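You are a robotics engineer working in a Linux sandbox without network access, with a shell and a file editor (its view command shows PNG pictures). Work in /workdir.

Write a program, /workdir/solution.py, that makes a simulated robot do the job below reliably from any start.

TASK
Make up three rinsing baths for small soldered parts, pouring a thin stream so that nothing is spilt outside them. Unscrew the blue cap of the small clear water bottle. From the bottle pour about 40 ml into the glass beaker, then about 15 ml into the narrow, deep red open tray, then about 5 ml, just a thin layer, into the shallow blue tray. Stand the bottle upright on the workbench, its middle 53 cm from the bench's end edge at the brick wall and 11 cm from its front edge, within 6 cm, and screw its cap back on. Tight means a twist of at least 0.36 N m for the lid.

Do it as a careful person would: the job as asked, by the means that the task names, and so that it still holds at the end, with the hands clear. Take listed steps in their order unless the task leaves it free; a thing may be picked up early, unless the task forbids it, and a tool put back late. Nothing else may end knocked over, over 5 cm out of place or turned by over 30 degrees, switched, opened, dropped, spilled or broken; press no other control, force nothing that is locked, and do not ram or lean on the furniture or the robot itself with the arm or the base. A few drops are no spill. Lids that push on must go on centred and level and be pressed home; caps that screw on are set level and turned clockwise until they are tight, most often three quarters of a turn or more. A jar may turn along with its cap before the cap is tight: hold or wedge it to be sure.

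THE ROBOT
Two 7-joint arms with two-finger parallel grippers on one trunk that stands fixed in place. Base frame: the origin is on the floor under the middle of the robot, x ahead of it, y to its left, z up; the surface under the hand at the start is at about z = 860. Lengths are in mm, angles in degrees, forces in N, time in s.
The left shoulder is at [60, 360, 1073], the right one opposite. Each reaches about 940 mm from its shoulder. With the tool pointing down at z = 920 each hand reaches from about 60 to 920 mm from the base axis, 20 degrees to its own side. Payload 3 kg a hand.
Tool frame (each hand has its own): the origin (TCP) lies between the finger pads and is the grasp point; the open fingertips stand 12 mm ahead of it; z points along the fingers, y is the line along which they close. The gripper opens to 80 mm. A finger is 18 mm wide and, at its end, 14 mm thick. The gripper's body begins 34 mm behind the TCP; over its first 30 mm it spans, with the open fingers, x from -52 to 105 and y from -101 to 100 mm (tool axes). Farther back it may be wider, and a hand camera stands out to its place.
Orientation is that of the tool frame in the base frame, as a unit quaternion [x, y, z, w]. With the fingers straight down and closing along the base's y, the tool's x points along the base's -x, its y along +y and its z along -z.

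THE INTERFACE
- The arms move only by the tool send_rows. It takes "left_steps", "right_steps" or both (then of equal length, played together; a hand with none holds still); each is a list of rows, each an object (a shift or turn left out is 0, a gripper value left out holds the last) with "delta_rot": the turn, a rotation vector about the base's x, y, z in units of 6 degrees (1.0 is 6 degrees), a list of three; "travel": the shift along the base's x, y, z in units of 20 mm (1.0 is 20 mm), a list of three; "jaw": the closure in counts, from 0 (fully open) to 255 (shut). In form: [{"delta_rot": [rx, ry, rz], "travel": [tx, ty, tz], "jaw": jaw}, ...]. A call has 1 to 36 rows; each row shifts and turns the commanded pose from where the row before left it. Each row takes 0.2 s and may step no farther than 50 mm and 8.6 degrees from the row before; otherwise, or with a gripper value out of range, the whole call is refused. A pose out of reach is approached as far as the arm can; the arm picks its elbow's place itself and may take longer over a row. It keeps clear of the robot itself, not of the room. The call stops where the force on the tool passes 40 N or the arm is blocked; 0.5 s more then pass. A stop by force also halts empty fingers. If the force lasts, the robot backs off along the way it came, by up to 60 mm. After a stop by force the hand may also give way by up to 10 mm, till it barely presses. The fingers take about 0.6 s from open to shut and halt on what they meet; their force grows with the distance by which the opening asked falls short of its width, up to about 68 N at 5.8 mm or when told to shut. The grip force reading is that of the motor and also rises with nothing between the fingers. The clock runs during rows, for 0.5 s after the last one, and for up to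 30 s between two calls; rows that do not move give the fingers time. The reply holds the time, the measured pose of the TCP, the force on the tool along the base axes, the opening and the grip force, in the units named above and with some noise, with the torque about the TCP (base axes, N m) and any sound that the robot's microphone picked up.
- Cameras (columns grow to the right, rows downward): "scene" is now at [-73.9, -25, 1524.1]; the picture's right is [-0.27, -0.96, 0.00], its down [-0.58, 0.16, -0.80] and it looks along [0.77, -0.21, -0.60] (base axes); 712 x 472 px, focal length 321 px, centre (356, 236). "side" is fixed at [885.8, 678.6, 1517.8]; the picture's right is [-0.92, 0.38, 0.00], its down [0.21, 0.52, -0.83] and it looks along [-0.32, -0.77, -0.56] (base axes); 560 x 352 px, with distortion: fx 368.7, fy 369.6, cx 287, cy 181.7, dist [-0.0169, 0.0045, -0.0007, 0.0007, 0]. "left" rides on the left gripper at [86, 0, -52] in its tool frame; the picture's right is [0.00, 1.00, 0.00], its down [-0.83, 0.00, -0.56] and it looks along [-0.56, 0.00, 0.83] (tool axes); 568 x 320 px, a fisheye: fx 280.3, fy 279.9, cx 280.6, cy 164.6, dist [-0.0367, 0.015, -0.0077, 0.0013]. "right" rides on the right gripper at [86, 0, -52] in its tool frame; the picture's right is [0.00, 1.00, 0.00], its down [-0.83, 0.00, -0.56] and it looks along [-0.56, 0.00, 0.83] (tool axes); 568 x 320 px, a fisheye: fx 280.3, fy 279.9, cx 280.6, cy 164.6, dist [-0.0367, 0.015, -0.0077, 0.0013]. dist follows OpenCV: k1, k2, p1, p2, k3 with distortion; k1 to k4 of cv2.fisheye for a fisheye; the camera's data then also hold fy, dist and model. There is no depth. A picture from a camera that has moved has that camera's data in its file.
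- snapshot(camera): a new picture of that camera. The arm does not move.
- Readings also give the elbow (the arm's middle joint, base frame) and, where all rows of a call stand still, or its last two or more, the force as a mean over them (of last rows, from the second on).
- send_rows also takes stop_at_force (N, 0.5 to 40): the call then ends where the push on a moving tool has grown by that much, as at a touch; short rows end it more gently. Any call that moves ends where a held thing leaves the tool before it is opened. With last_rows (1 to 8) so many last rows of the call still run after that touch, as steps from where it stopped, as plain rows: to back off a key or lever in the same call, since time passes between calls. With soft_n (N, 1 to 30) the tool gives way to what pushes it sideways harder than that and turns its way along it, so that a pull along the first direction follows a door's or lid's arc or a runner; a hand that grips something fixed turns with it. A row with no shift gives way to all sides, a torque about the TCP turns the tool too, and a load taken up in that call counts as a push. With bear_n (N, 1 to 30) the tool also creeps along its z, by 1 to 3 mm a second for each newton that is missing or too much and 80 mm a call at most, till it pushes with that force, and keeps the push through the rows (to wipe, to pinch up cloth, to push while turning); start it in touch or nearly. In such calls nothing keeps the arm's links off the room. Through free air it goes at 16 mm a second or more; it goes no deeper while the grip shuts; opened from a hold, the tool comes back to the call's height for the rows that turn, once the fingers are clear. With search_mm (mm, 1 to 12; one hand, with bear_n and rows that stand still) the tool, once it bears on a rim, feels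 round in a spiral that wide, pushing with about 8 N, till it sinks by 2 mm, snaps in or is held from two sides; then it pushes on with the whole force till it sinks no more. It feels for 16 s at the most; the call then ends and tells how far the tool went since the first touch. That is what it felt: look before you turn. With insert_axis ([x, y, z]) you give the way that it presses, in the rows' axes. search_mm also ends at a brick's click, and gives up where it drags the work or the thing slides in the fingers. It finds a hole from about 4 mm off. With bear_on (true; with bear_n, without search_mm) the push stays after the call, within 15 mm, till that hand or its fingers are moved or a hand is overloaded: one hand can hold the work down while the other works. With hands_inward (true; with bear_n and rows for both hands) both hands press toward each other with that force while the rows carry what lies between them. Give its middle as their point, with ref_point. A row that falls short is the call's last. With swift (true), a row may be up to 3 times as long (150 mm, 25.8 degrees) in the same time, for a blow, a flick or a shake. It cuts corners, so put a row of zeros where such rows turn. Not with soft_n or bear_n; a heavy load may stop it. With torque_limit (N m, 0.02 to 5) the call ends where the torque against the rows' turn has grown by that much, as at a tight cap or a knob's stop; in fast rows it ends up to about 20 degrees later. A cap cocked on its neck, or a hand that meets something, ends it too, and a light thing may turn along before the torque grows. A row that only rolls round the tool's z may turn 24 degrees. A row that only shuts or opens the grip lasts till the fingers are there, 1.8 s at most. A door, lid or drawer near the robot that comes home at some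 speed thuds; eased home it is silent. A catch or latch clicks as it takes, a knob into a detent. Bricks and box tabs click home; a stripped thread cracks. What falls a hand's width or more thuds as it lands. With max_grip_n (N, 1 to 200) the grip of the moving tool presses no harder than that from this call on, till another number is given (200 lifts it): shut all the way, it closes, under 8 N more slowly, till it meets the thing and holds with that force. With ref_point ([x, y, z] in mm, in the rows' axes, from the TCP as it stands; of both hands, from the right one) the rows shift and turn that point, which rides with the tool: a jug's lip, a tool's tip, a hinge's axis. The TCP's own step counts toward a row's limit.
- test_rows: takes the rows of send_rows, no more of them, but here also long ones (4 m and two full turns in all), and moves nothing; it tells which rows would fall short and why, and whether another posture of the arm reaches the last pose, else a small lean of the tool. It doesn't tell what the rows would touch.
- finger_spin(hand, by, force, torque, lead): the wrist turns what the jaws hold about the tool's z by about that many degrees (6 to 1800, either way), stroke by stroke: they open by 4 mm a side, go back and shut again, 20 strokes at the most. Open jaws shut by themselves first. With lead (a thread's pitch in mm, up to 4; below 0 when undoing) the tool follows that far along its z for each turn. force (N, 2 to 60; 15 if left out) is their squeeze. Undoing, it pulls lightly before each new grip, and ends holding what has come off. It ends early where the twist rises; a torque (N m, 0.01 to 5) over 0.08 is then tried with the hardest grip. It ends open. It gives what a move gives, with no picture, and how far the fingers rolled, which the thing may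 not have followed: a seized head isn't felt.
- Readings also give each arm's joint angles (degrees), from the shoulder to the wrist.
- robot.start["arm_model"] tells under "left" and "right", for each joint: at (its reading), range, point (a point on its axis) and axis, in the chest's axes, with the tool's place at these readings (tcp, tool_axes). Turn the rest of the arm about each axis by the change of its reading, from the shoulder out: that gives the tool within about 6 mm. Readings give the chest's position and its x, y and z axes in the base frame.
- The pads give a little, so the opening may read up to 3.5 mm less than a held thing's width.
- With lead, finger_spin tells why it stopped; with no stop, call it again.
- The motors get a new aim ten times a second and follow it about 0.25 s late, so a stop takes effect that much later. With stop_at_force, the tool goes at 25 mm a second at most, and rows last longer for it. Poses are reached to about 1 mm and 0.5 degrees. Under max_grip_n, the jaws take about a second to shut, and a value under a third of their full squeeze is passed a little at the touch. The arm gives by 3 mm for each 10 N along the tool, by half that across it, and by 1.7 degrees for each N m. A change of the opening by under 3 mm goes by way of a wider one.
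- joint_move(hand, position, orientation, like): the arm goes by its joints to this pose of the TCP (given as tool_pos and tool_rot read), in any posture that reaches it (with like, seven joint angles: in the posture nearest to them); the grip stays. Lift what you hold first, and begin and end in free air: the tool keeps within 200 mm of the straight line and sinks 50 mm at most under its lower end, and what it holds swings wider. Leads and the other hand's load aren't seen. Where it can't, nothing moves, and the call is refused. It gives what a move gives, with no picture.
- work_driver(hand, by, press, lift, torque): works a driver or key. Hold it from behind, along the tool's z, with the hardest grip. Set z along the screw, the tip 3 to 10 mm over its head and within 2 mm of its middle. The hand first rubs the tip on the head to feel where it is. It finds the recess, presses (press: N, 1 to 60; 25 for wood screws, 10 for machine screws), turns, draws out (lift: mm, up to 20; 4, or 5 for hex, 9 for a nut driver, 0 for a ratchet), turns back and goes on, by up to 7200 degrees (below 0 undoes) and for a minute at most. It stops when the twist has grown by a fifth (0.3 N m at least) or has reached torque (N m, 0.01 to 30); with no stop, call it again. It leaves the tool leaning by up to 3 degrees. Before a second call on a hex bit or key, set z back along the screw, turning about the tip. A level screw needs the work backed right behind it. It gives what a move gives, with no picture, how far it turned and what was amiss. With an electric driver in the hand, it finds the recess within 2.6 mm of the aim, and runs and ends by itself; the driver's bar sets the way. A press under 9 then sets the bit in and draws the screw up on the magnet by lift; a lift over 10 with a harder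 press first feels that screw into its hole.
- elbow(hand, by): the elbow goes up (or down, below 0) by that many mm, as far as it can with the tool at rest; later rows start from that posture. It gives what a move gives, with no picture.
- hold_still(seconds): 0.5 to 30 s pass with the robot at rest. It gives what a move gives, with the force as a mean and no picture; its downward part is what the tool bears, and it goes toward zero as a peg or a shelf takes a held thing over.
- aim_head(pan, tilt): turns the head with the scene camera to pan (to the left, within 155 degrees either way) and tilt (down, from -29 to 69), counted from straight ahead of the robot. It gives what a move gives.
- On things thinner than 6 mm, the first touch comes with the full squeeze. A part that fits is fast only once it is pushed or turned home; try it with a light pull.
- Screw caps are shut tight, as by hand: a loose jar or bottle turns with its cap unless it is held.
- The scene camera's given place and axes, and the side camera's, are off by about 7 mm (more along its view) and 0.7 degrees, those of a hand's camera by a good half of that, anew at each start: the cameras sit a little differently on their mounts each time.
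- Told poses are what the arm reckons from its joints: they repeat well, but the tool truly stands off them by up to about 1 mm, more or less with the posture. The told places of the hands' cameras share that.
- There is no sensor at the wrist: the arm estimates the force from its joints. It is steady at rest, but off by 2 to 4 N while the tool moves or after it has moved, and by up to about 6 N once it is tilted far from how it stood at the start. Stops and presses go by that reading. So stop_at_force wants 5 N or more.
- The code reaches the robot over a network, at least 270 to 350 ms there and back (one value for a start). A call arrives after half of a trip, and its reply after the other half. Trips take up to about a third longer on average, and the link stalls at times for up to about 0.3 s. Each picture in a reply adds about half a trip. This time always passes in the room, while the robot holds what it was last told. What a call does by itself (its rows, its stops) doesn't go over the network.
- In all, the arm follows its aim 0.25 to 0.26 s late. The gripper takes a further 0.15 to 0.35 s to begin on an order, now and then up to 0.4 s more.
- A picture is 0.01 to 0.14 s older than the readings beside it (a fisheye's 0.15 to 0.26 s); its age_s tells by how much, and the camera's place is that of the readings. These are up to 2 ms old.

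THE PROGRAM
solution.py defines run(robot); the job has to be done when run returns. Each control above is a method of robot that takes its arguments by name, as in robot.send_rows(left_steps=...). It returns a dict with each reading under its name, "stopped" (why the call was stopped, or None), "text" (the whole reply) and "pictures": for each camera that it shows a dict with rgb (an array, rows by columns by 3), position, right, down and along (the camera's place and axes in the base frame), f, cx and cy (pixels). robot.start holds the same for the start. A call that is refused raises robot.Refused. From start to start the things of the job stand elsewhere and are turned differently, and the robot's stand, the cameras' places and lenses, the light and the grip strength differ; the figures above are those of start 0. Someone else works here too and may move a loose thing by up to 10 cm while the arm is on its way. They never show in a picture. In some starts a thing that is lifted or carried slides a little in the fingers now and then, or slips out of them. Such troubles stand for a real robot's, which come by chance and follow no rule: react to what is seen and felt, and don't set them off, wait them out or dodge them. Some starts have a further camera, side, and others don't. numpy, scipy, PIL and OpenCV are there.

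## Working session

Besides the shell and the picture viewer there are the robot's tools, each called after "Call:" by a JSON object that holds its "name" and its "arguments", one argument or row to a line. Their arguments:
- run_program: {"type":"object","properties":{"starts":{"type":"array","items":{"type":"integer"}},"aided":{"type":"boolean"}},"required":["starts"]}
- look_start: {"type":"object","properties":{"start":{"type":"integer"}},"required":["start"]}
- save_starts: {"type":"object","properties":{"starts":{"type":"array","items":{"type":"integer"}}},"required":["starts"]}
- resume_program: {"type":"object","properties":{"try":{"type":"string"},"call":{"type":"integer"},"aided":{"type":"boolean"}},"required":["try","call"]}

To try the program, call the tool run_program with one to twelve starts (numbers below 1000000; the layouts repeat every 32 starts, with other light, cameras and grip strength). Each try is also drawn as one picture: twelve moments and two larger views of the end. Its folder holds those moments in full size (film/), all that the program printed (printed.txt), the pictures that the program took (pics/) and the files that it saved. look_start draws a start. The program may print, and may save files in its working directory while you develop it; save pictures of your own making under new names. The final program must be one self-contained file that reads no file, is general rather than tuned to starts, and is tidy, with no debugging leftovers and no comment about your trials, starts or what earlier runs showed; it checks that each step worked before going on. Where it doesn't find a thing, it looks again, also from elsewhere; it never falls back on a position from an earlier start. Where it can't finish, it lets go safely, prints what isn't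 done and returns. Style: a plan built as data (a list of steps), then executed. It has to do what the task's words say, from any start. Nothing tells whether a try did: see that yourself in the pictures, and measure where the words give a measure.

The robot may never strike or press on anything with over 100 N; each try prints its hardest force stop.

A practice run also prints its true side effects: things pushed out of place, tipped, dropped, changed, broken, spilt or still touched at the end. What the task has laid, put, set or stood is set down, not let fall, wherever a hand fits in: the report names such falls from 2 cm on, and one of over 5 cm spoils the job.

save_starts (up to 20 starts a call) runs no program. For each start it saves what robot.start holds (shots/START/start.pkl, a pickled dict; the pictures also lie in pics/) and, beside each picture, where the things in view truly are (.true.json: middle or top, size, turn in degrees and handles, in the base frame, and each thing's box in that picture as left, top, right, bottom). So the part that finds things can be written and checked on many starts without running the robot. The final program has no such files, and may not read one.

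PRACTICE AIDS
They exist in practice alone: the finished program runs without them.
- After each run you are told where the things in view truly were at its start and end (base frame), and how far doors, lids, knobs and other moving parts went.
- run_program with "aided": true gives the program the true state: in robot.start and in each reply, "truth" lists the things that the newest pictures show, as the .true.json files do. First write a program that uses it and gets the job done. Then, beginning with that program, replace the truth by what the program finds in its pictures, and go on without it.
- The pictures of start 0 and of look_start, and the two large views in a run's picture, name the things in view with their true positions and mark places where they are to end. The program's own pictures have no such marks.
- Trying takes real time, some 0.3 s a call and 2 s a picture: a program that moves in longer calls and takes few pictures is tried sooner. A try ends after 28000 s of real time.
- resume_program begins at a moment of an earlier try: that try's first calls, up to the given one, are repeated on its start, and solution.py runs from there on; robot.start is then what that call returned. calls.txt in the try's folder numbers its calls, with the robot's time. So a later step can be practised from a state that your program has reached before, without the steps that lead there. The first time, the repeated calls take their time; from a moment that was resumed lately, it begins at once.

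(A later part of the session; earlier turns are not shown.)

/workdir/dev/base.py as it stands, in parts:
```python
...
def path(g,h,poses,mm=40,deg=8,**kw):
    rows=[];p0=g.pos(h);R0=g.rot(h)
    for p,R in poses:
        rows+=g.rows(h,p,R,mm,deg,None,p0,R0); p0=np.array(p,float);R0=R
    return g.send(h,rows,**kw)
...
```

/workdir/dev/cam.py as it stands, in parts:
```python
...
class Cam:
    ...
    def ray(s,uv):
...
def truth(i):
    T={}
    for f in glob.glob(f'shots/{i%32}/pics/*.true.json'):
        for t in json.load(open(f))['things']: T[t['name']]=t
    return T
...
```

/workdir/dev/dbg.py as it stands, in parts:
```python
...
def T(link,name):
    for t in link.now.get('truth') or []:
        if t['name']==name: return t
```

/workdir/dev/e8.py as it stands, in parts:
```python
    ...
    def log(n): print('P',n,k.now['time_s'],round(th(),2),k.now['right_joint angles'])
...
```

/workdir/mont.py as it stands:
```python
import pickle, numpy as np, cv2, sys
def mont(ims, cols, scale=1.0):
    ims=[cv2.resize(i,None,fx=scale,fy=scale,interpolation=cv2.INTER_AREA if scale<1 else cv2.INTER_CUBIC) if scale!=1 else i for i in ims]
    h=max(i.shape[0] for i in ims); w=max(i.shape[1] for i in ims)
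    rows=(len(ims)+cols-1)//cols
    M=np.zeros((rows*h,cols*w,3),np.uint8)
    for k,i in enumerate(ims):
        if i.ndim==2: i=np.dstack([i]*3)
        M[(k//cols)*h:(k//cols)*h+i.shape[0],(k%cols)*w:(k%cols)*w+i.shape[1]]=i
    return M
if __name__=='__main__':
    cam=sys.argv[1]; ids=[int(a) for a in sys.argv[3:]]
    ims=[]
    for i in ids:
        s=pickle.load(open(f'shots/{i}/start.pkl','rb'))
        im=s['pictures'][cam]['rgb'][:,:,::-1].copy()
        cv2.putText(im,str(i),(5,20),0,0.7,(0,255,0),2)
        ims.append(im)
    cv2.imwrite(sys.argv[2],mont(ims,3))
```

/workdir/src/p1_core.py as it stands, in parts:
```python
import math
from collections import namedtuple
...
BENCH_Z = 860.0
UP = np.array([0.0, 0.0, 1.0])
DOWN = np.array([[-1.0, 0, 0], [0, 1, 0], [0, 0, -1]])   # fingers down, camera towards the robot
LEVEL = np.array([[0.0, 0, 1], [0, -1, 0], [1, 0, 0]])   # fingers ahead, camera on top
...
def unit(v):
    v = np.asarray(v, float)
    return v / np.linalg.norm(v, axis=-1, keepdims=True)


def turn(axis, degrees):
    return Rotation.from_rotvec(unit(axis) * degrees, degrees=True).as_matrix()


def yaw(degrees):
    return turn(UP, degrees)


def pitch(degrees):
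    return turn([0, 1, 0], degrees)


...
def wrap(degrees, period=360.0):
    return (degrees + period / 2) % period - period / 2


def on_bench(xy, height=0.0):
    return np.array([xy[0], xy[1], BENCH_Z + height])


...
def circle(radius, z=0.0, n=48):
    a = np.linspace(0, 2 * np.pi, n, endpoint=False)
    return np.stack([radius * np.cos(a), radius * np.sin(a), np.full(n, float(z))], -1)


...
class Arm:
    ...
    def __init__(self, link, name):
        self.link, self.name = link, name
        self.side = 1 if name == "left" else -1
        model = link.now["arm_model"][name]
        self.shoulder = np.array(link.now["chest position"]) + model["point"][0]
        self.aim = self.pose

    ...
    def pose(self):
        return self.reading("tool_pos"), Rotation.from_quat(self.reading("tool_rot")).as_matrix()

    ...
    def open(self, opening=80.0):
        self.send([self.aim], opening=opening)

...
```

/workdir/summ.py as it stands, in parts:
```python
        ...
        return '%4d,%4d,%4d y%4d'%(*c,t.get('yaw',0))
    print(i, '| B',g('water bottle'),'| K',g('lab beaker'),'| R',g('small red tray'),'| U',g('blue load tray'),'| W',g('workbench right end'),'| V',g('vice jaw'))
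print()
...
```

View /workdir/v/a.png

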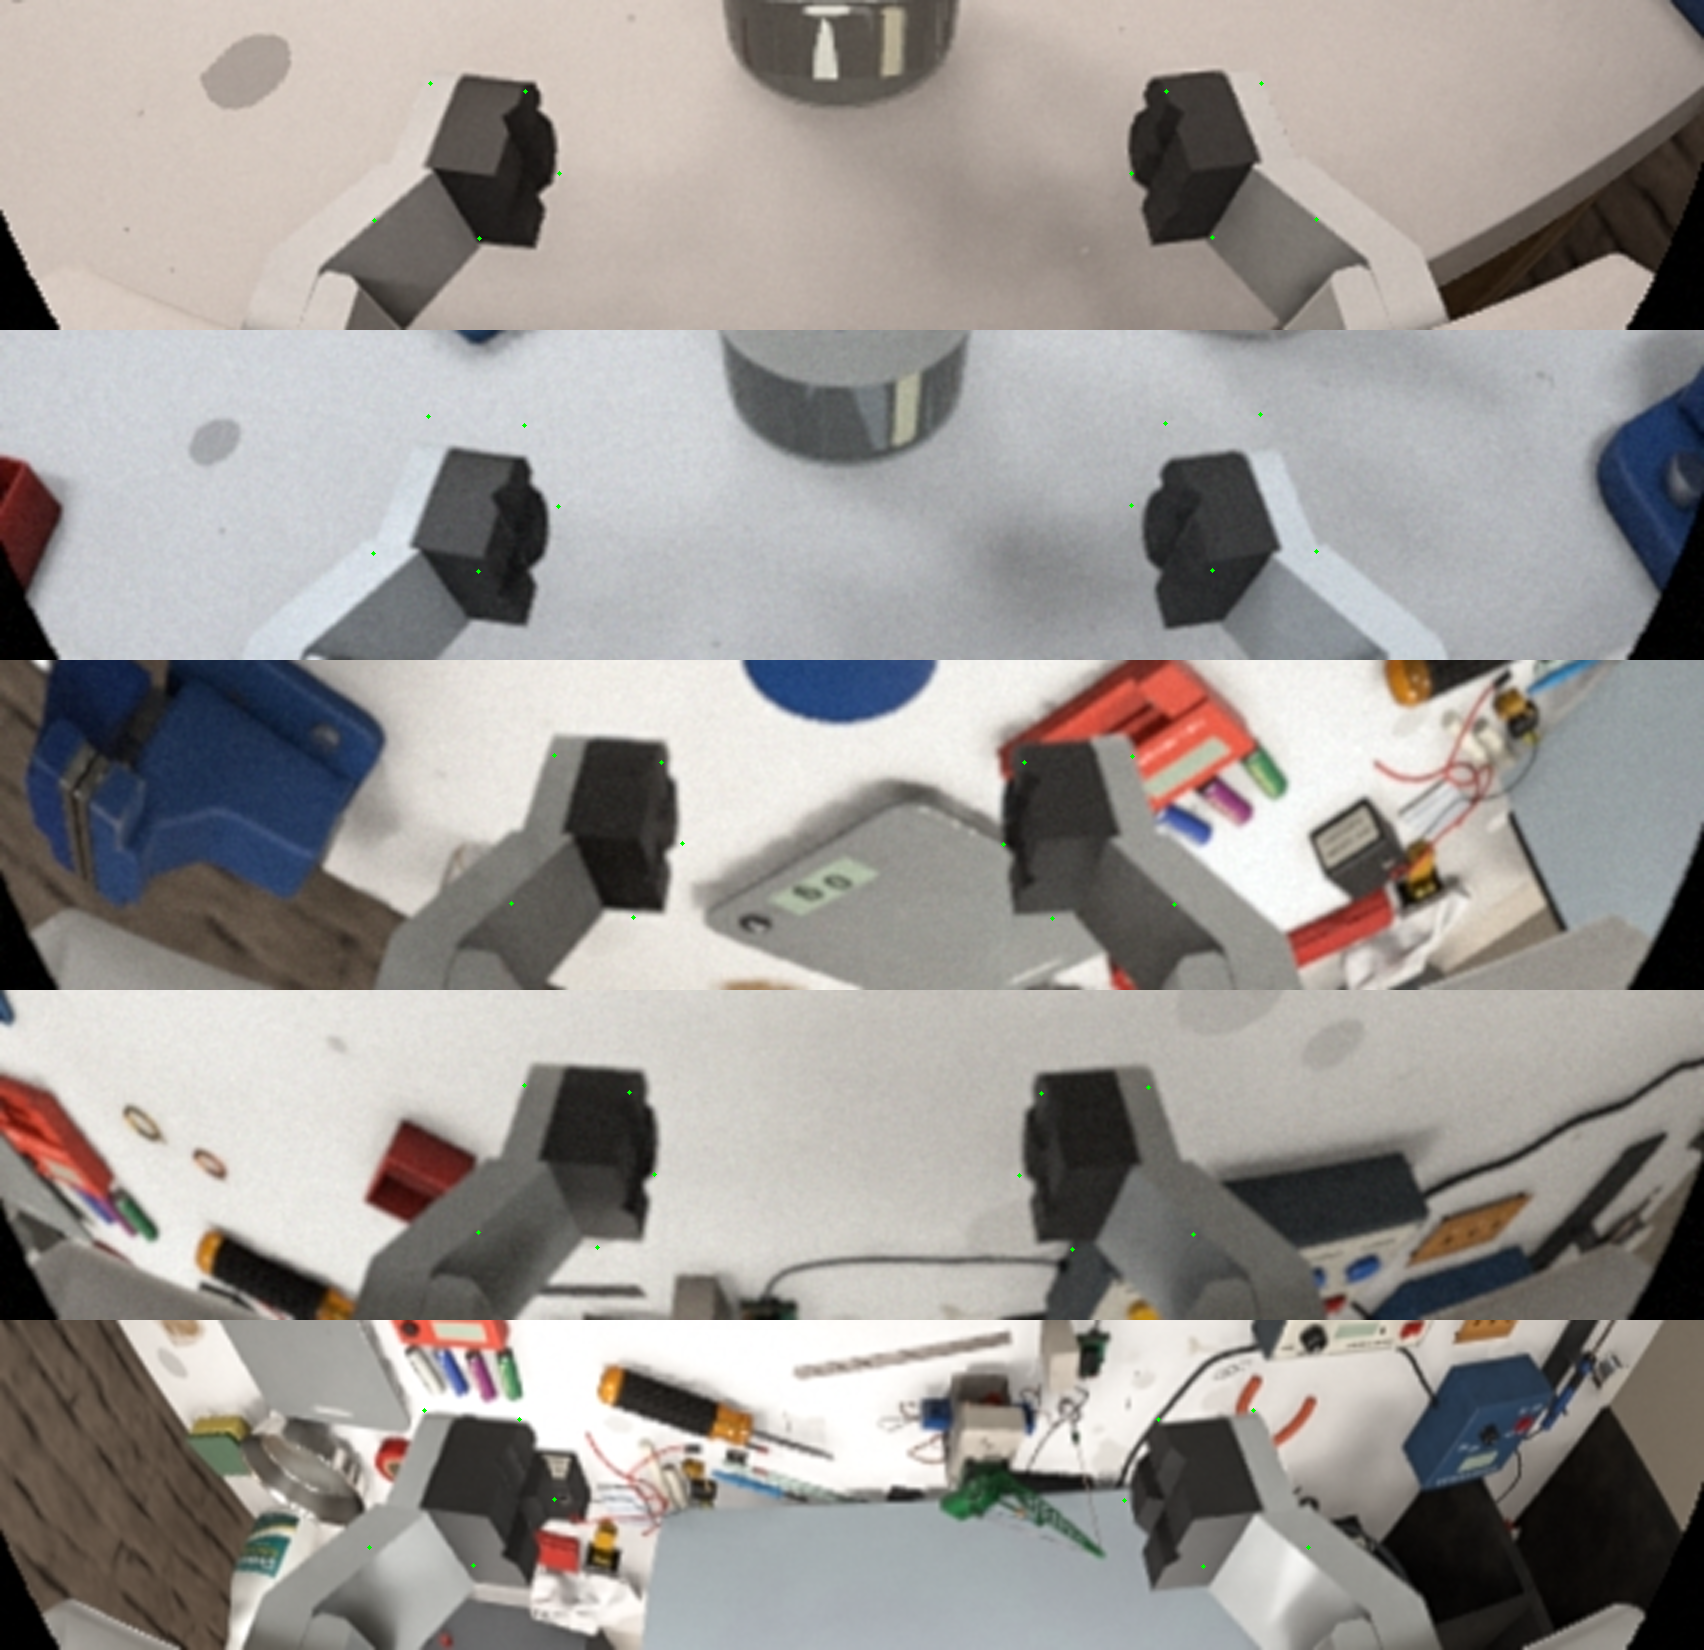

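```bash
cd /workdir
cat > src/p2_vision.py <<'E'


# ---------------------------------------------------------------- pictures

class View:
    """A picture from a hand's fisheye camera, and where that camera stood."""

    def __init__(self, picture, mount=(0.0, 0.0, 0.0, 0.0)):
        self.picture = picture
        told = np.array([picture["right"], picture["down"], picture["along"]], float)
        self.place = np.array(picture["position"], float) + np.asarray(mount[:3]) @ told
        self.axes = turn(UP, mount[3]) @ told
        self.focal = np.array([picture["f"], picture["fy"]], float)
        self.centre = np.array([picture["cx"], picture["cy"]], float)
        self.lens = np.r_[np.array(picture["dist"][:4])[::-1], 1.0]
        self.size = np.array(picture["rgb"].shape[1::-1])

    @cached_property
    def rgb(self):
        """The picture, with the colour cast of its bright parts taken out."""
        rgb = self.picture["rgb"].astype(np.float32)
        top = rgb.max(-1)
        pale = (top > 0.5 * np.percentile(top, 90)) & (top < 250) & (rgb.min(-1) > 0.72 * top)
        if pale.sum() < 500:
            return rgb
        cast = np.median(rgb[pale] / top[pale, None], axis=0)
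        return rgb * (cast.mean() / cast).astype(np.float32)

    @cached_property
    def light(self):
        return np.log(self.picture["rgb"].astype(np.float32).mean(-1) + 10)

    def tint(self, colour):
        """How red or blue each pixel is: 0 for grey."""
        r, g, b = cv2.split(cv2.GaussianBlur(self.rgb, (0, 0), 0.6))
        excess = b - r if colour == "blue" else r - np.maximum(g, b)
        return excess / (r + g + b + 40)

    def pixels(self, points):
        seen = (np.asarray(points, float) - self.place) @ self.axes.T
        off = np.hypot(seen[..., 0], seen[..., 1]) + 1e-9
        angle = np.arctan2(off, seen[..., 2])
        scale = angle * np.polyval(self.lens, np.minimum(angle, 1.2) ** 2) / off
        return seen[..., :2] * scale[..., None] * self.focal + self.centre

    def rays(self, pixels):
        flat = (np.asarray(pixels, float) - self.centre) / self.focal
        off = np.linalg.norm(flat, axis=-1, keepdims=True) + 1e-9
        angle = off
        for _ in range(6):
            angle = off / np.polyval(self.lens, angle ** 2)
        return np.concatenate([flat * np.sin(angle) / off, np.cos(angle)], -1) @ self.axes

    def meet(self, ray, height):
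        """Where a ray from the camera is this high over the bench."""
        return self.place + ray * (BENCH_Z + height - self.place[2]) / ray[2]

    def holds(self, pixels, margin=2):
        inside = ((pixels >= margin) & (pixels < self.size - 1 - margin)).all(-1)
        return inside & (np.linalg.norm((pixels - self.centre) / self.focal, axis=-1) < 1.0)

    def sample(self, image, points):
        return sample(image, self.pixels(points))


def sample(image, pixels):
    return ndimage.map_coordinates(image, [pixels[..., 1], pixels[..., 0]], order=1, mode="nearest")


def peak(values):
    """The place of the greatest value, to a fraction of a step."""
    i = int(np.clip(np.argmax(values), 1, len(values) - 2))
    before, here, after = values[i - 1:i + 2]
    return i + float(np.clip(0.5 * (after - before) / max(2 * here - before - after, 1e-9), -1, 1))


def grid(first, second):
    return np.stack(np.meshgrid(first, second, indexing="ij"), -1)


# ---------------------------------------------------------------- a hand's camera on its mount

PAD_HALF, PAD_TIP, PAD_ROOT, PAD_THICK = 9.0, 12.0, -10.0, 9.0


def pad_edges(opening):
    """Points on the outline of the two dark finger pads, and their outward ways (tool frame)."""
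    points, outward = [], []
    for side in (-1, 1):
        inner, outer = side * opening / 2, side * (opening / 2 + PAD_THICK)
        for s in np.linspace(0.2, 0.8, 7):
            y, z = inner + s * (outer - inner), PAD_ROOT + s * (PAD_TIP - PAD_ROOT)
            points += [(PAD_HALF, y, PAD_TIP), (-PAD_HALF, y, PAD_ROOT), (PAD_HALF, outer, z)]
            outward += [(0, 0, 1), (0, 0, -1), (0, side, 0)]
    return np.array(points), np.array(outward, float)


def find_mount(pictures, pose, opening):
    """How the camera sits off its told place (shift and roll), from the pads in its pictures.

    The pose goes with the last picture; the others only help the pads to stand out."""
    lights = [View(picture).light for picture in pictures]
    light = cv2.GaussianBlur(np.max(lights, axis=0), (0, 0), 0.8)
    points, outward = pad_edges(opening)
    points, outward = pose[0] + points @ pose[1].T, outward @ pose[1].T

    def outline(mount):
        view = View(pictures[-1], mount)
        at = view.pixels(points)
        return at, unit(view.pixels(points + outward) - at)

    best = (-np.inf, None)
    shifts = grid(np.arange(-26, 27), np.arange(-26, 27)).reshape(-1, 1, 2)
    for depth in np.arange(-9, 9.1, 1.5):
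        at, out = outline((0, 0, depth, 0))
        step = sample(light, at + 2 * out + shifts) - sample(light, at - 2 * out + shifts)
        score = np.clip(step, -0.3, 0.5).mean(1)
        best = max(best, (score.max(), at + shifts[score.argmax()]), key=lambda item: item[0])
    mount = least_squares(lambda m: (outline(m)[0] - best[1]).ravel(), np.zeros(4)).x
    offsets = np.arange(-3, 3.1, 0.5)
    for _ in range(2):
        at, out = outline(mount)
        across = sample(np.exp(light), at[:, None] + offsets[:, None] * out[:, None])
        edge = at + out * np.array([[offsets[0] + 0.5 * peak(np.gradient(a))] for a in across])
        fit = least_squares(lambda m: ((outline(m)[0] - edge) * out).sum(1), mount,
                            loss="cauchy", f_scale=0.4)
        mount = fit.x
    return mount if best[0] > 0.3 and np.median(np.abs(fit.fun)) < 0.7 else None


# ---------------------------------------------------------------- the bench

class Bench:
    """The bench top's frame: depth from its front edge, and distance from its end at the wall."""

    def __init__(self, corner, angle):
        self.corner, self.angle = np.asarray(corner, float), angle
        self.axes = yaw(angle)[:2, :2]

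    def point(self, local, height=0.0):
        xy = self.corner + np.asarray(local, float) @ self.axes.T
        return np.concatenate([xy, np.full(xy.shape[:-1] + (1,), BENCH_Z + height)], -1)

    def local(self, points):
        return (np.asarray(points, float)[..., :2] - self.corner) @ self.axes


def edge_points(view, lines):
    """Where each line of points first passes from the dark beyond the bench on to its white top."""
    pixels = view.pixels(lines)
    grey = sample(view.rgb.min(-1), pixels)
    seen = view.holds(pixels)
    if not seen.any():
        return []
    white = np.percentile(grey[seen], 85)
    found = []
    for line, values, ok in zip(lines, grey, seen):
        run = np.convolve((values > 0.62 * white) & ok, np.ones(20), "valid") == 20
        i = int(run.argmax())
        if run.any() and i > 16 and ok[i - 16] and values[i - 16:i - 8].min() < 0.55 * white:
            top = np.median(values[i + 8:i + 20])
            found.append(line[i + int(np.argmax(values[i:] > 0.87 * top)) - 1, :2])
    return found


def straight_line(along, across):
    """Slope and offset of the line that most of these points lie on, or None."""
    if len(along) < 10:
        return None
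    start = (0.0, np.median(across))
    fit = least_squares(lambda p: p[0] * along + p[1] - across, start, loss="cauchy", f_scale=2,
                        x_scale=(0.01, 1))
    on_line = np.abs(fit.fun) < 6
    return fit.x if on_line.sum() >= 10 and np.ptp(along[on_line]) > 100 else None


def find_bench(views):
    ahead = Bench((0, 0), 0).point(grid(np.arange(-500, 600, 15), np.arange(350, 900, 2))[..., ::-1])
    front = np.array([p for view in views for p in edge_points(view, ahead)]).reshape(-1, 2)
    line = straight_line(front[:, 1], front[:, 0])
    if line is None:
        return None
    bench = Bench((line[1], 0), -math.degrees(math.atan(line[0])))
    sideways = bench.point(grid(np.arange(40, 400, 10), np.arange(-850, -100, 2)))
    end = np.array([p for view in views for p in edge_points(view, sideways)]).reshape(-1, 2)
    end = bench.local(end)
    if len(end) < 10 or (np.abs(end[:, 1] - np.median(end[:, 1])) < 10).mean() < 0.6:
        return None
    return Bench(bench.point((0, np.median(end[:, 1])))[:2], bench.angle)


# ---------------------------------------------------------------- the things

def block(length, width, height):
    return np.array([(x * length / 2, y * width / 2, z * height)
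                     for x in (-1, 1) for y in (-1, 1) for z in (0, 1)])


def drum(radius, bottom, top, n=48):
    return np.vstack([circle(radius, bottom, n), circle(radius, top, n)])


RING_Z, LIP_Z, CAP_Z = 130.0, 148.0, 135.0      # over the bottle's foot
BEAKER_RADIUS, BEAKER_HEIGHT = 35.0, 95.0
RING = np.vstack([drum(15.0, -0.4, 0.4), drum(14.3, -1.0, 1.0)])
CAP = np.vstack([drum(15.2, 1.0, 15.0), drum(14.4, 0.0, 16.0)])

Shape = namedtuple("Shape", "colour points turns")
SHAPES = {
    "red tray": Shape("red", block(50, 34, 20), True),
    "blue tray": Shape("blue", block(60, 50, 8), True),
    "capped bottle": Shape("blue", np.vstack([CAP + CAP_Z * UP, RING + RING_Z * UP]), False),
    "open bottle": Shape("blue", RING + RING_Z * UP, False),
    "cap": Shape("blue", CAP, False),
}
Sighting = namedtuple("Sighting", "xy angle doubt")


class Patch:
    """A coloured patch in a picture, held as how far its outline reaches in each direction."""

    ways = circle(1.0, n=36)[:, :2]

    def __init__(self, view, outline, strength):
        self.view, self.strength = view, strength
        self.whole = bool(view.holds(outline).all())
        rays = view.rays(outline)
        self.ray = unit(rays.mean(0))
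        sideways = unit(np.cross(self.ray, view.axes[1]))
        self.axes = np.array([sideways, np.cross(self.ray, sideways), self.ray])
        self.reach = self.support(view.place + rays)

    def support(self, points):
        seen = (points - self.view.place) @ self.axes.T
        return ((seen[:, :2] / np.maximum(seen[:, 2:], 1e-3)) @ self.ways.T).max(0)

    def facing(self, direction, degrees):
        """Which of the directions lie within so many degrees of this one in space."""
        return self.ways @ unit(self.axes[:2] @ direction) > math.cos(math.radians(degrees))

    def misfit(self, points):
        """By how many pixels a body's outline differs from the patch's, in each direction."""
        return (self.support(points) - self.reach) * self.view.focal[0]


def patches(view, colour, least=0.1):
    tint = view.tint(colour)
    labels, _ = ndimage.label(tint > least)
    for i, box in enumerate(ndimage.find_objects(labels), 1):
        box = tuple(slice(max(s.start - 4, 0), s.stop + 4) for s in box)
        mine = labels[box] == i
        if mine.sum() < 40:
            continue
        strength = float(np.percentile(tint[box][mine], 75))
        part = np.where(ndimage.binary_dilation(mine, iterations=3), tint[box], 0)
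        fine = cv2.resize(part, None, fx=4, fy=4, interpolation=cv2.INTER_LINEAR)
        dots = cv2.findNonZero((fine > 0.45 * strength).astype(np.uint8))
        outline = (cv2.convexHull(dots)[:, 0] - 1.5) / 4 + (box[1].start, box[0].start)
        yield Patch(view, outline, strength)


def fit_shape(patch, name):
    """Where the thing stands if this patch is its outline, or None if it cannot be."""
    shape, view = SHAPES[name], patch.view
    height = shape.points[:, 2].mean()
    if not patch.whole or patch.ray[2] > -0.15:
        return None
    start = view.meet(patch.ray, height)
    pixel = np.linalg.norm(start - view.place) / view.focal[0]
    used = patch.facing(-UP, 115) if name == "open bottle" else slice(None)

    def misfit(p):
        return patch.misfit(shape.points @ yaw(p[2]).T + on_bench(p[:2]))[used] + p[3]

    if abs(misfit((*start[:2], 0, 0)).mean()) * pixel > 8:
        return None
    fits = [least_squares(misfit, (*start[:2], angle, 0), loss="soft_l1", f_scale=0.7)
            for angle in ((0, 45, 90, 135) if shape.turns else (0,))]
    fit = min(fits, key=lambda f: f.cost)
    rough, swollen = np.sqrt(np.mean(fit.fun ** 2)) * pixel, abs(fit.x[3]) * pixel
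    if rough > 0.5 + 0.5 * pixel or swollen > 1.0 + 1.0 * pixel:
        return None
    return Sighting(fit.x[:2], wrap(fit.x[2], 180), (pixel + rough) / -patch.ray[2])


def find_beaker(view, bench, zone):
    """The beaker's thin dark rim, as the best circle of its size at its height."""
    reach = int(BEAKER_RADIUS) + 8
    local = grid(np.arange(zone[0] - reach, zone[1] + reach), np.arange(zone[2] - reach, zone[3] + reach))
    pixels = view.pixels(bench.point(local, BEAKER_HEIGHT))
    seen = view.holds(pixels).astype(np.float32)
    light = sample(view.light, pixels)
    uu, vv, uv = (ndimage.gaussian_filter(light, 1.5, order) for order in ((2, 0), (0, 2), (1, 1)))
    weight = seen / (np.sqrt(uu ** 2 + vv ** 2 + 2 * uv ** 2) + 0.004)
    du, dv = np.moveaxis(grid(np.arange(-reach, reach + 1.0), np.arange(-reach, reach + 1.0)), -1, 0)
    radius = np.hypot(du, dv) + 1e-9
    rim = np.exp(-0.5 * ((radius - BEAKER_RADIUS) / 0.9) ** 2)
    rim = rim / rim.sum() / radius ** 2
    score = sum(cv2.filter2D((part * weight).astype(np.float32), -1, (rim * way).astype(np.float32))
                for part, way in ((uu, du * du), (vv, dv * dv), (uv, 2 * du * dv)))
    score = score[reach:-reach, reach:-reach]
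    i, j = np.unravel_index(score.argmax(), score.shape)
    if score[i, j] < 0.25:
        return None
    place = bench.point((zone[0] + peak(score[:, j]), zone[2] + peak(score[i])), BEAKER_HEIGHT)
    way = place - view.place
    pixel = np.linalg.norm(way) / view.focal[0]
    return Sighting(place[:2], 0.0, pixel / -unit(way)[2] / score[i, j])


def find_thing(view, name, bench, zone):
    """The best sighting of a thing within a zone (depth from, to; distance from, to), or None."""
    if name == "beaker":
        return find_beaker(view, bench, zone)
    shape, found = SHAPES[name], []
    for patch in patches(view, shape.colour):
        depth, distance = bench.local(view.meet(patch.ray, shape.points[:, 2].mean()))
        if zone[0] <= depth <= zone[1] and zone[2] <= distance <= zone[3]:
            found.append(fit_shape(patch, name))
    return min(filter(None, found), key=lambda sighting: sighting.doubt, default=None)


def find_held(view, points, near, rot, half=False):
    """Where the middle of a blue round thing close to the camera is, or None.

    Its points are turned by rot. With half, only the lower half of its outline counts."""
    points = points @ rot.T
    pixel = np.linalg.norm(near - view.place) / view.focal[0]
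    best = None
    for patch in patches(view, "blue", 0.16):
        used = patch.facing(-rot[:, 2], 105) if half else slice(None)
        if np.abs(patch.misfit(near + points)[used]).mean() * pixel > 20:
            continue
        fit = least_squares(lambda p: patch.misfit(p + points)[used], near, loss="soft_l1", f_scale=0.5)
        rough = np.sqrt(np.mean(fit.fun ** 2)) * pixel
        if rough < 0.5 and np.linalg.norm(fit.x - near) < 25 and (best is None or rough < best[0]):
            best = (rough, fit.x)
    return None if best is None else best[1]


INNER_RADIUS = 27.0


def water_profile(view, ring, axis):
    """How cyan the bottle's far wall looks at each height of a level surface."""
    away = unit(np.cross(np.cross(axis, ring - view.place), axis))
    around = np.array([turn(axis, a) @ away for a in np.arange(-50, 50.1, 1.0)]) * INNER_RADIUS
    heights = np.arange(15, 90, 0.2)
    wall = ring + around - np.outer(around[:, 2] / axis[2], axis)
    pixels = view.pixels(wall + (heights - RING_Z)[:, None, None] * axis)
    r, g, b = cv2.split(np.log(view.rgb + 10))
    return heights, sample((g + b) / 2 - r, pixels), view.holds(pixels), pixels
E
sed -i 's/^import math$/import math\nfrom collections import namedtuple\nfrom functools import cached_property/' src/p1_core.py
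cat > dev/lib.py <<'E'
import sys,os,pickle,glob,json
sys.path.insert(0,'/workdir/dev'); sys.path.insert(0,'/workdir')
exec(''.join(open('/workdir/src/'+f).read() for f in sorted(os.listdir('/workdir/src')) if f.endswith('.py')))
from cam import start,truth
from mont import mont
def load(f):
    d=pickle.load(open(f if f.endswith('.pkl') else 'runs/'+f+'.pkl','rb')); return d['pic'],d['read']
def pose_of(rd,h): return np.array(rd[h+'_tool_pos']),Rotation.from_quat(rd[h+'_tool_rot']).as_matrix()
E
cat > t1.py <<'E'
exec(open('dev/lib.py').read())
import time
t=time.time(); M=[]
for i in range(40):
    s=start(i); T=truth(i); W=T['workbench right end']['top']; fx,ey=W[0]-190,W[1]-330
    ms=[find_mount([s['pictures'][h]],pose_of(s,h),80) for h in ('left','right')]
    M+=[m for m in ms if m is not None]
    V=[View(s['pictures'][h],m if m is not None else (0,0,0,0)) for h,m in zip(('left','right'),ms)]
    b=find_bench(V)
    out=[i,[None if m is None else np.round(m,1).tolist() for m in ms],None if b is None else (np.round(b.corner-(fx,ey)).tolist(),round(b.angle,1))]
    print(*out)
print(np.mean(M,0),np.std(M,0),len(M),time.time()-t)
E
python t1.py
```

```text
0 [None, None] ([3.0, -4.0], 0.5)
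1 [[-0.4, -0.7, -8.4, 0.1], [-2.7, -0.4, -3.7, -0.2]] None
2 [[1.9, -3.4, -1.4, 1.1], None] ([15.0, 0.0], 1.4)
3 [[0.1, 0.1, 0.5, 0.1], [1.0, 4.4, -4.4, 0.1]] None
4 [None, None] None
5 [[3.4, 3.6, 2.5, -0.0], None] ([-3.0, -2.0], 0.1)
6 [None, [1.3, -1.7, 1.7, 0.4]] ([-3.0, 6.0], -0.2)
7 [[-1.4, 0.4, -3.1, -0.1], None] ([-7.0, -8.0], -0.5)
8 [[1.7, -0.9, 1.7, -0.7], None] ([-7.0, 6.0], -0.7)
9 [[-2.6, -0.1, -9.8, -0.3], [-0.7, -1.4, 3.4, 0.1]] None
10 [[1.3, 4.0, -3.4, -0.5], None] ([-6.0, 0.0], -0.4)
11 [[-1.4, 4.0, -0.5, 0.3], [-0.3, -7.2, -3.8, -1.1]] ([3.0, 0.0], 0.3)
12 [[-3.1, 4.5, -10.7, 0.1], [0.1, 2.8, -5.4, -0.2]] ([2.0, -4.0], -0.0)
13 [[0.7, -3.6, -0.9, -0.3], None] None
14 [None, None] ([5.0, 4.0], 0.5)
15 [[-4.0, 6.2, 3.4, 0.3], [-2.5, 5.4, -10.7, 0.7]] None
16 [None, [-0.2, -1.6, -5.7, 0.3]] ([-4.0, 8.0], -0.1)
17 [[-1.0, -2.5, -1.0, 0.0], [-4.2, -3.7, 1.7, 0.4]] ([-2.0, 4.0], -0.1)
18 [[-2.9, 0.7, 4.7, 0.3], [1.6, 0.1, 0.8, -0.1]] ([-0.0, 7.0], 0.0)
19 [None, [-0.1, 2.0, 5.4, 0.2]] ([-0.0, 0.0], -0.0)
20 [None, [-0.2, 1.1, -0.2, -0.4]] ([-4.0, 4.0], -0.1)
21 [[-0.5, 0.1, -2.9, -0.1], [-3.4, -0.7, 2.4, -0.3]] ([-1.0, 2.0], 0.1)
22 [[4.7, 2.1, -0.8, -0.1], None] ([-6.0, 8.0], 0.0)
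23 [[0.1, -6.1, 4.2, -0.0], None] ([-2.0, -2.0], -0.2)
24 [[3.9, -1.0, 2.3, -0.5], [-3.7, -0.9, -0.2, -0.3]] ([-2.0, 12.0], -0.1)
25 [None, [3.3, 2.6, -0.9, -0.4]] None
26 [None, None] ([2.0, 8.0], 0.2)
27 [None, None] ([-5.0, 6.0], -0.1)
28 [[0.6, -0.6, -3.4, 0.3], [0.5, -3.0, 4.3, -0.3]] ([4.0, 0.0], 0.5)
29 [None, [1.0, -3.5, 5.4, -0.0]] ([2.0, 0.0], 0.2)
30 [[2.1, -3.1, 1.2, 0.3], [-0.7, -4.2, 5.5, 0.2]] ([-0.0, 4.0], 0.1)
31 [None, [0.8, -0.3, 2.2, 0.0]] ([3.0, 2.0], -0.0)
32 [None, None] ([-8.0, 10.0], -0.5)
33 [[0.6, 4.0, -1.2, -0.1], [-3.0, -4.3, 2.3, 0.1]] None
34 [[-3.1, 1.1, 7.9, 0.4], [-1.0, -3.9, 6.2, -0.0]] ([1.0, -2.0], 0.2)
35 [None, [-0.1, 1.1, 2.7, 0.1]] None
36 [[0.9, 0.1, 3.7, -0.2], None] ([4.0, 6.0], 0.5)
37 [None, [2.7, -2.3, 3.0, -0.1]] None
38 [[-1.8, 2.6, -2.8, 0.4], None] None
39 [None, None] None
[-0.23070551 -0.17017427 -0.13327246  0.00027352] [2.13262232 3.03343836 4.36671239 0.36004342] 47 14.81139326095581
```

```bash
cd /workdir && cat > t1.py <<'E'
exec(open('dev/lib.py').read())
ims=[]
for i in (1,3,4,9,13,2):
    s=start(i); T=truth(i); W=T['workbench right end']['top']; fx,ey=W[0]-190,W[1]-330
    for h in ('left','right'):
        v=View(s['pictures'][h]); B=Bench((0,0),0)
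        P=B.point(grid(np.arange(1100,350,-2),np.arange(600,-850,-2))); px=v.pixels(P).astype(np.float32)
        im=cv2.remap(s['pictures'][h]['rgb'],px[...,0],px[...,1],cv2.INTER_LINEAR)[:,:,::-1].copy()
        ahead = B.point(grid(np.arange(-500, 600, 15), np.arange(350, 900, 2))[..., ::-1])
        side=Bench((fx,0),0).point(grid(np.arange(40, 400, 10), np.arange(-850, -100, 2)))
        for L,c in ((ahead,(0,0,255)),(side,(0,255,0))):
            for p in edge_points(v,L): cv2.circle(im,(int((600-p[1])/2),int((1100-p[0])/2)),2,c,-1)
        ims.append(cv2.resize(im,None,fx=.75,fy=.75))
cv2.imwrite('v/a.png',mont(ims,3))
E
python t1.py
```

```text
(no output)
```

View /workdir/v/a.png

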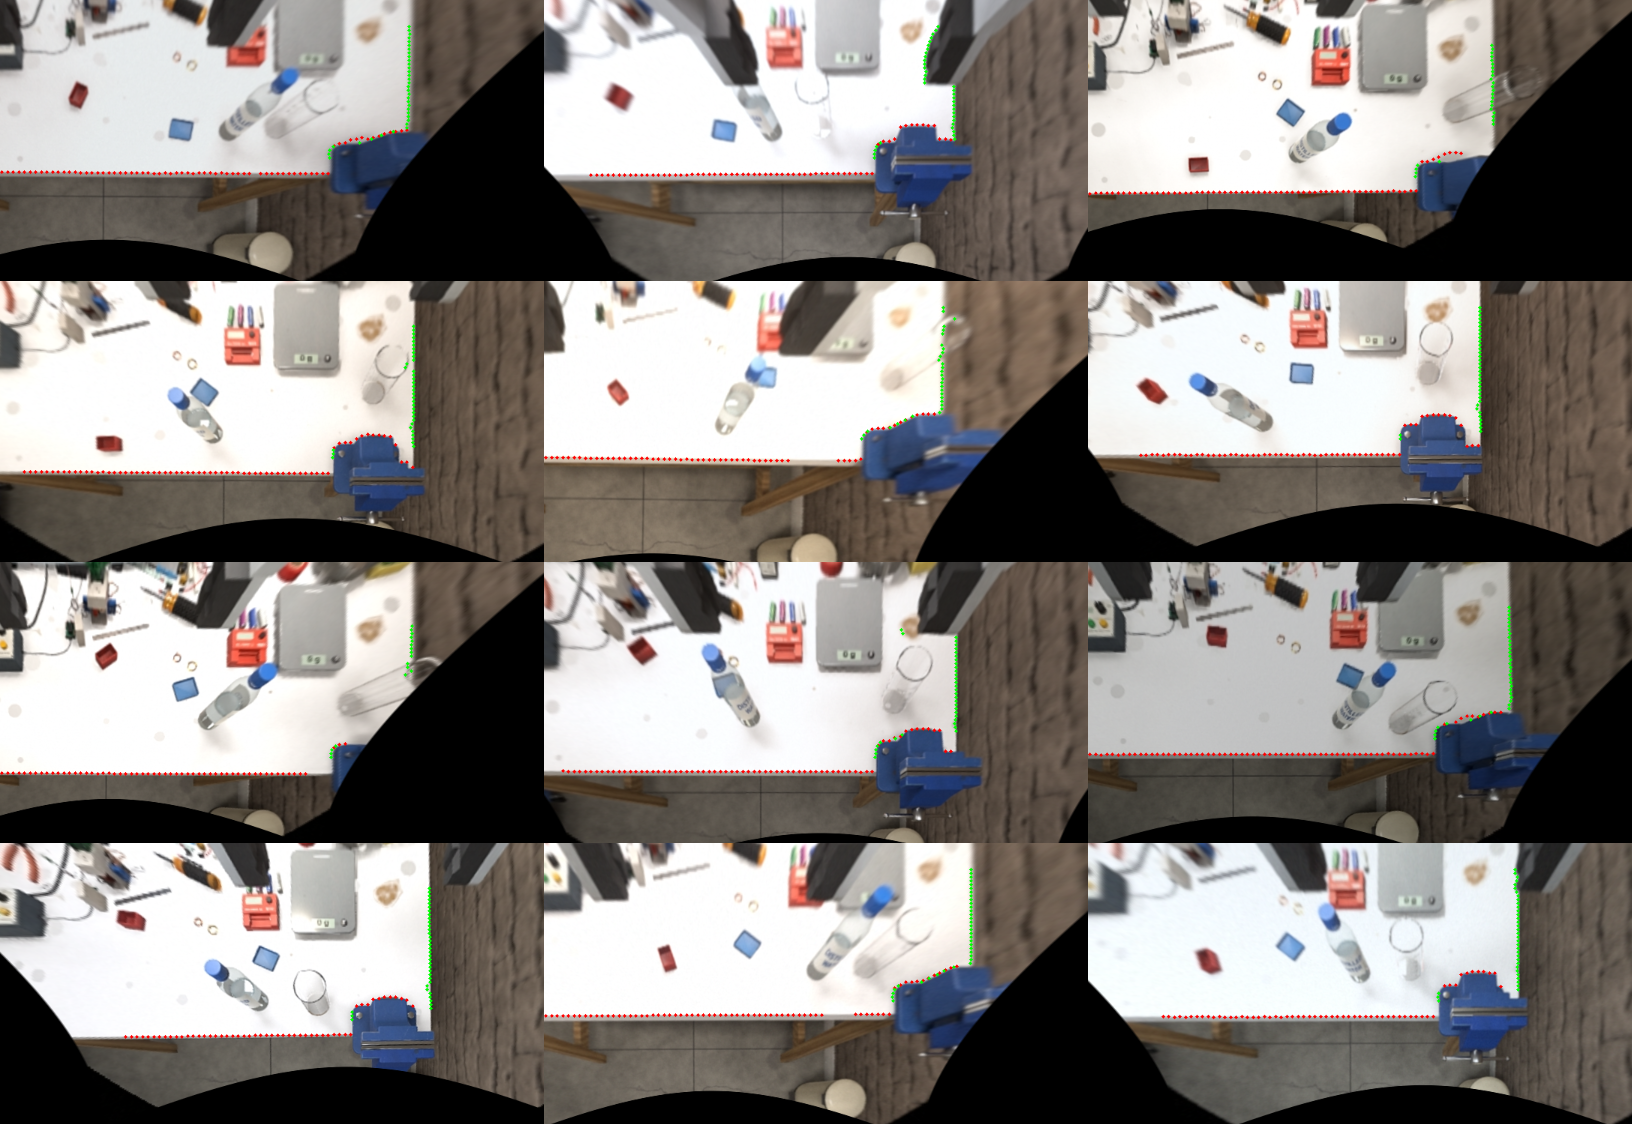

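```bash
cd /workdir && python - <<'E'
s=open('src/p2_vision.py').read()
a=s.index('def straight_line'); b=s.index('# ---------------------------------------------------------------- the things')
s=s[:a]+'''def front_edge(view):
    """Slope and offset (x against y) of the bench's front edge, or None."""
    lines = Bench((0, 0), 0).point(grid(np.arange(-500, 600, 15), np.arange(350, 900, 2))[..., ::-1])
    x, y = edge_points(view, lines).T
    if len(x) < 20:
        return None
    fit = least_squares(lambda p: p[0] * y + p[1] - x, (0.0, np.median(x)), loss="cauchy",
                        f_scale=2, x_scale=(0.01, 1))
    return fit.x if (np.abs(fit.fun) < 5).sum() >= 20 else None


def end_edge(view, bench):
    """How far along the front edge the bench ends, or None."""
    lines = bench.point(grid(np.arange(130, 400, 8), np.arange(-850, -100, 2)))
    ends = bench.local(edge_points(view, lines))[:, 1]
    agree = np.abs(ends[:, None] - ends) < 6
    if len(ends) == 0 or agree.sum(1).max() < 10:
        return None
    return float(np.median(ends[agree[agree.sum(1).argmax()]]))


def find_bench(views):
    lines = [line for line in map(front_edge, views) if line is not None]
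    if not lines:
        return None
    slope, offset = np.mean(lines, axis=0)
    bench = Bench((offset, 0), -math.degrees(math.atan(slope)))
    ends = [end for end in (end_edge(view, bench) for view in views) if end is not None]
    if not ends:
        return None
    end = np.mean([end for end in ends if end < min(ends) + 25])
    return Bench(bench.point((0, end))[:2], bench.angle)


'''+s[b:]
s=s.replace('''    if not seen.any():
        return []
    white = np.percentile(grey[seen], 85)
''','''    white = np.percentile(grey[seen], 85) if seen.any() else 255
''').replace('''- 1, :2])
    return found
''','''- 1, :2])
    return np.reshape(found, (-1, 2))
''')
open('src/p2_vision.py','w').write(s)
E
cat > t1.py <<'E'
exec(open('dev/lib.py').read())
import time
t=time.time(); M=[]
N={'capped bottle':'water bottle','beaker':'lab beaker','red tray':'small red tray','blue tray':'blue load tray'}
for i in range(40):
    s=start(i); T=truth(i); W=T['workbench right end']['top']; fx,ey=W[0]-190,W[1]-330
    ms=[find_mount([s['pictures'][h]],pose_of(s,h),80) for h in ('left','right')]
    V=[View(s['pictures'][h],m if m is not None else (0,0,0,0)) for h,m in zip(('left','right'),ms)]
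    b=find_bench(V)
    out=[i,None if b is None else (np.round(b.corner-(fx,ey)).astype(int).tolist(),round(b.angle,1))]
    for n,tn in N.items():
        out.append('|')
        for v in V:
            r=find_thing(v,n,b,(30,350,30,1050))
            out.append('-' if r is None else '%.0f%s/%.1f'%(np.linalg.norm(r.xy-T[tn]['centre'][:2]),('@%.0f'%wrap(r.angle-T[tn]['yaw'],180) if 'tray' in n else ''),r.doubt))
    print(*out)
print(time.time()-t)
E
python t1.py
```

```text
0 ([0, -2], -0.1) | - 9/3.7 | 2/8.1 4/2.4 | - - | - -
1 ([-5, 0], -0.1) | 8/4.4 - | 4/8.6 219/14.1 | - - | - -
2 ([7, 2], 0.8) | 10/4.8 2/3.0 | 10/9.6 3/4.6 | - - | - -
3 ([2, -6], 0.1) | 3/2.2 5/3.1 | 912/9.9 4/4.5 | - - | - -
4 ([-12, -1], -0.3) | - 3/3.9 | 850/11.8 5/4.7 | - - | - -
5 ([-5, -2], -0.1) | 6/2.9 - | 807/11.8 4/3.3 | - - | - -
6 ([1, 1], 0.1) | 5/3.9 6/3.1 | 8/11.2 4/5.0 | - - | - -
7 ([-7, -6], -0.4) | 4/3.7 4/2.8 | 5/15.5 10/2.9 | - - | - -
8 ([-5, 3], -0.5) | - 2/2.8 | 363/10.7 4/2.8 | - - | - -
9 ([-6, -2], -0.2) | 13/3.5 1/3.0 | 854/8.6 2/4.7 | - - | - -
10 ([-4, -3], -0.0) | 5/4.5 0/2.9 | 6/8.5 6/2.4 | - - | - 2@0/4.6
11 ([-2, 3], -0.4) | 7/4.3 3/2.9 | 3/9.3 5/4.6 | - - | - -
12 ([1, -6], -0.1) | 7/3.7 15/5.7 | 7/6.1 7/3.3 | - 9@90/6.4 | - 7@-1/3.8
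13 ([-3, 4], 0.2) | 10/3.0 12/2.9 | 17/8.2 460/20.2 | - - | - -
14 ([-6, 7], -0.4) | 7/3.7 2/2.1 | 8/4.9 4/5.9 | - - | 5@-0/3.5 -
15 ([6, -11], 0.8) | 11/3.0 5/4.4 | 29/18.1 5/3.3 | - - | - -
16 ([-1, 6], 0.0) | 3/3.6 4/1.8 | 5/14.4 4/3.9 | 3@90/2.5 - | - -
17 ([-1, 3], 0.1) | 0/2.9 - | 2/6.7 66/13.5 | - - | - -
18 ([3, 6], 0.2) | 6/4.0 0/2.2 | 4/5.6 2/6.4 | - - | - -
19 ([-1, 1], -0.1) | 1/3.3 - | 2/9.7 4/5.0 | 2@-89/2.5 - | - -
20 ([-4, 10], -0.1) | - 3/2.9 | 402/8.2 4/4.5 | - - | - -
21 ([-4, 3], 0.2) | 1/4.2 8/2.7 | 266/11.3 652/27.9 | - - | - -
22 ([-6, 8], 0.0) | 4/3.6 11/2.1 | 5/7.1 8/2.2 | - - | - -
23 ([-5, -2], -0.2) | 7/4.4 - | 697/9.8 3/5.7 | - - | - -
24 ([-5, 9], -0.3) | 4/2.7 1/2.2 | 14/10.2 4/3.9 | - 2@90/4.7 | - -
25 ([-5, -8], -0.2) | - - | 17/8.9 5/3.9 | - - | - 5@-0/3.8
26 ([2, 8], 0.4) | 4/3.3 4/3.0 | 7/7.5 5/4.3 | - - | - -
27 ([-3, 3], 0.4) | - 12/4.3 | 3/10.0 8/2.2 | - - | - -
28 ([2, -2], 0.3) | 4/3.4 0/2.5 | 6/8.3 1/3.3 | - - | - -
29 ([2, -2], 0.2) | 8/5.1 1/2.3 | 4/9.4 2/6.2 | - - | - 3@1/4.7
30 ([0, 5], 0.1) | 1/4.3 3/2.5 | 3/8.6 5/3.8 | - - | - -
31 ([0, 2], -0.2) | 6/3.9 6/3.3 | 782/10.5 4/3.7 | - - | - -
32 ([-8, 9], -0.4) | - 4/3.8 | 287/11.8 5/5.6 | - - | 2@-0/3.5 -
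33 ([4, -2], 0.1) | 15/3.4 0/2.7 | 10/6.9 2/3.5 | - - | - -
34 ([0, 2], -0.0) | 0/4.8 5/3.4 | 3/9.2 6/4.2 | - - | - -
35 ([0, 11], 0.1) | 6/2.9 4/3.3 | 331/10.8 10/8.5 | - - | - -
36 ([-2, 5], -0.2) | - 9/3.1 | 2/23.1 3/3.9 | - 12@89/6.0 | - 6@-0/3.5
37 ([1, -6], 0.1) | 10/2.9 - | 877/10.5 2/3.1 | 3@-89/2.5 - | - -
38 ([5, -14], 0.3) | 13/3.8 9/2.9 | 17/7.3 7/3.3 | - - | - -
39 ([-4, 3], -0.1) | 10/2.9 - | 7/10.2 9/3.1 | - - | - -
33.79113721847534
```

```bash
cd /workdir && cat > t1.py <<'E'
exec(open('dev/lib.py').read())
N={'red tray':'small red tray','blue tray':'blue load tray'}
ims=[]
for i in (0,1,3,5,6,9):
    s=start(i); T=truth(i); W=T['workbench right end']['top']; fx,ey=W[0]-190,W[1]-330
    for h in ('left','right'):
      v=View(s['pictures'][h])
      for n,tn in N.items():
        c=np.array(T[tn]['centre']); u=v.pixels(c)
        P=min(patches(v,SHAPES[n].colour),key=lambda p:-p.ray@unit(c-v.place))
        f=lambda p:P.misfit(SHAPES[n].points@yaw(p[2]).T+on_bench(p[:2]))+p[3]
        fit=min([least_squares(f,(*c[:2],a,0)) for a in (0,45,90,135)],key=lambda f:f.cost)
        pixel=np.linalg.norm(c-v.place)/280
        print(i,h,n,T[tn]['size'],'str %.2f pix %.2f rough %.2f swell %.2f'%(P.strength,pixel,np.sqrt(np.mean(fit.fun**2))*pixel,fit.x[3]*pixel),np.round(fit.x[:2]-c[:2]),round(wrap(fit.x[2]-T[tn]['yaw'],180)))
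        x0,y0=int(u[0])-30,max(int(u[1])-30,0); im=np.zeros((60,60,3),np.uint8); cr=s['pictures'][h]['rgb'][y0:y0+60,x0:x0+60,::-1]; im[:cr.shape[0],:cr.shape[1]]=cr
        im=cv2.resize(im,None,fx=4,fy=4,interpolation=cv2.INTER_CUBIC)
        for q in v.pixels(SHAPES[n].points@yaw(fit.x[2]).T+on_bench(fit.x[:2])): cv2.circle(im,(int((q[0]-x0)*4+2),int((q[1]-y0)*4+2)),1,(0,255,0),-1)
        ims.append(im)
cv2.imwrite('v/a.png',mont(ims,6))
E
python t1.py
```

```text
0 left red tray [34.0, 50.0, 20.0] str 0.22 pix 2.04 rough 0.66 swell -4.56 [-4. -1.] 90
0 left blue tray [60.0, 50.0, 8.0] str 0.15 pix 1.91 rough 0.70 swell -4.18 [-3. -1.] 0
0 right red tray [34.0, 50.0, 20.0] str 0.30 pix 2.14 rough 0.75 swell -4.52 [ 7. -5.] 87
0 right blue tray [60.0, 50.0, 8.0] str 0.22 pix 1.96 rough 0.72 swell -4.61 [ 7. -4.] 0
1 left red tray [34.0, 50.0, 20.0] str 0.26 pix 2.05 rough 0.66 swell -4.59 [-1. -5.] 89
1 left blue tray [60.0, 50.0, 8.0] str 0.18 pix 1.99 rough 0.82 swell -4.59 [-2. -1.] 2
1 right red tray [34.0, 50.0, 20.0] str 0.28 pix 2.96 rough 1.13 swell -7.57 [ -8. -11.] -79
1 right blue tray [60.0, 50.0, 8.0] str 0.19 pix 2.17 rough 0.90 swell -5.41 [-5. -4.] 1
3 left red tray [34.0, 50.0, 20.0] str 0.26 pix 1.50 rough 0.61 swell -2.50 [-3.  2.] 89
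3 left blue tray [60.0, 50.0, 8.0] str 0.20 pix 1.85 rough 0.98 swell -4.06 [-3.  4.] 1
3 right red tray [34.0, 50.0, 20.0] str 0.31 pix 2.52 rough 0.73 swell -4.61 [ 1. -3.] -90
3 right blue tray [60.0, 50.0, 8.0] str 0.17 pix 2.25 rough 1.01 swell -3.63 [ 1. -4.] 2
5 left red tray [34.0, 50.0, 20.0] str 0.24 pix 2.08 rough 0.65 swell -3.71 [-12. -11.] -89
5 left blue tray [60.0, 50.0, 8.0] str 0.18 pix 2.13 rough 0.76 swell -3.60 [-12.  -9.] 0
5 right red tray [34.0, 50.0, 20.0] str 0.25 pix 2.67 rough 0.94 swell -4.70 [ -4. -11.] 88
5 right blue tray [60.0, 50.0, 8.0] str 0.17 pix 2.17 rough 5.67 swell 10.25 [  9. -22.] -8
6 left red tray [34.0, 50.0, 20.0] str 0.21 pix 2.22 rough 0.63 swell -4.62 [ 1. -2.] 89
6 left blue tray [60.0, 50.0, 8.0] str 0.18 pix 2.59 rough 2.93 swell -6.63 [6. 6.] 13
6 right red tray [34.0, 50.0, 20.0] str 0.27 pix 2.70 rough 0.68 swell -4.06 [ 6. -6.] -89
6 right blue tray [60.0, 50.0, 8.0] str 0.15 pix 2.21 rough 0.95 swell -3.12 [ 1. -7.] 0
9 left red tray [34.0, 50.0, 20.0] str 0.31 pix 1.90 rough 0.50 swell -4.27 [-7. -5.] 90
9 left blue tray [60.0, 50.0, 8.0] str 0.20 pix 1.86 rough 0.62 swell -3.81 [-5. -3.] 0
9 right red tray [34.0, 50.0, 20.0] str 0.29 pix 2.76 rough 0.94 swell -4.90 [7. 6.] 84
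9 right blue tray [60.0, 50.0, 8.0] str 0.21 pix 2.21 rough 2.44 swell -4.63 [77. 35.] -76
```

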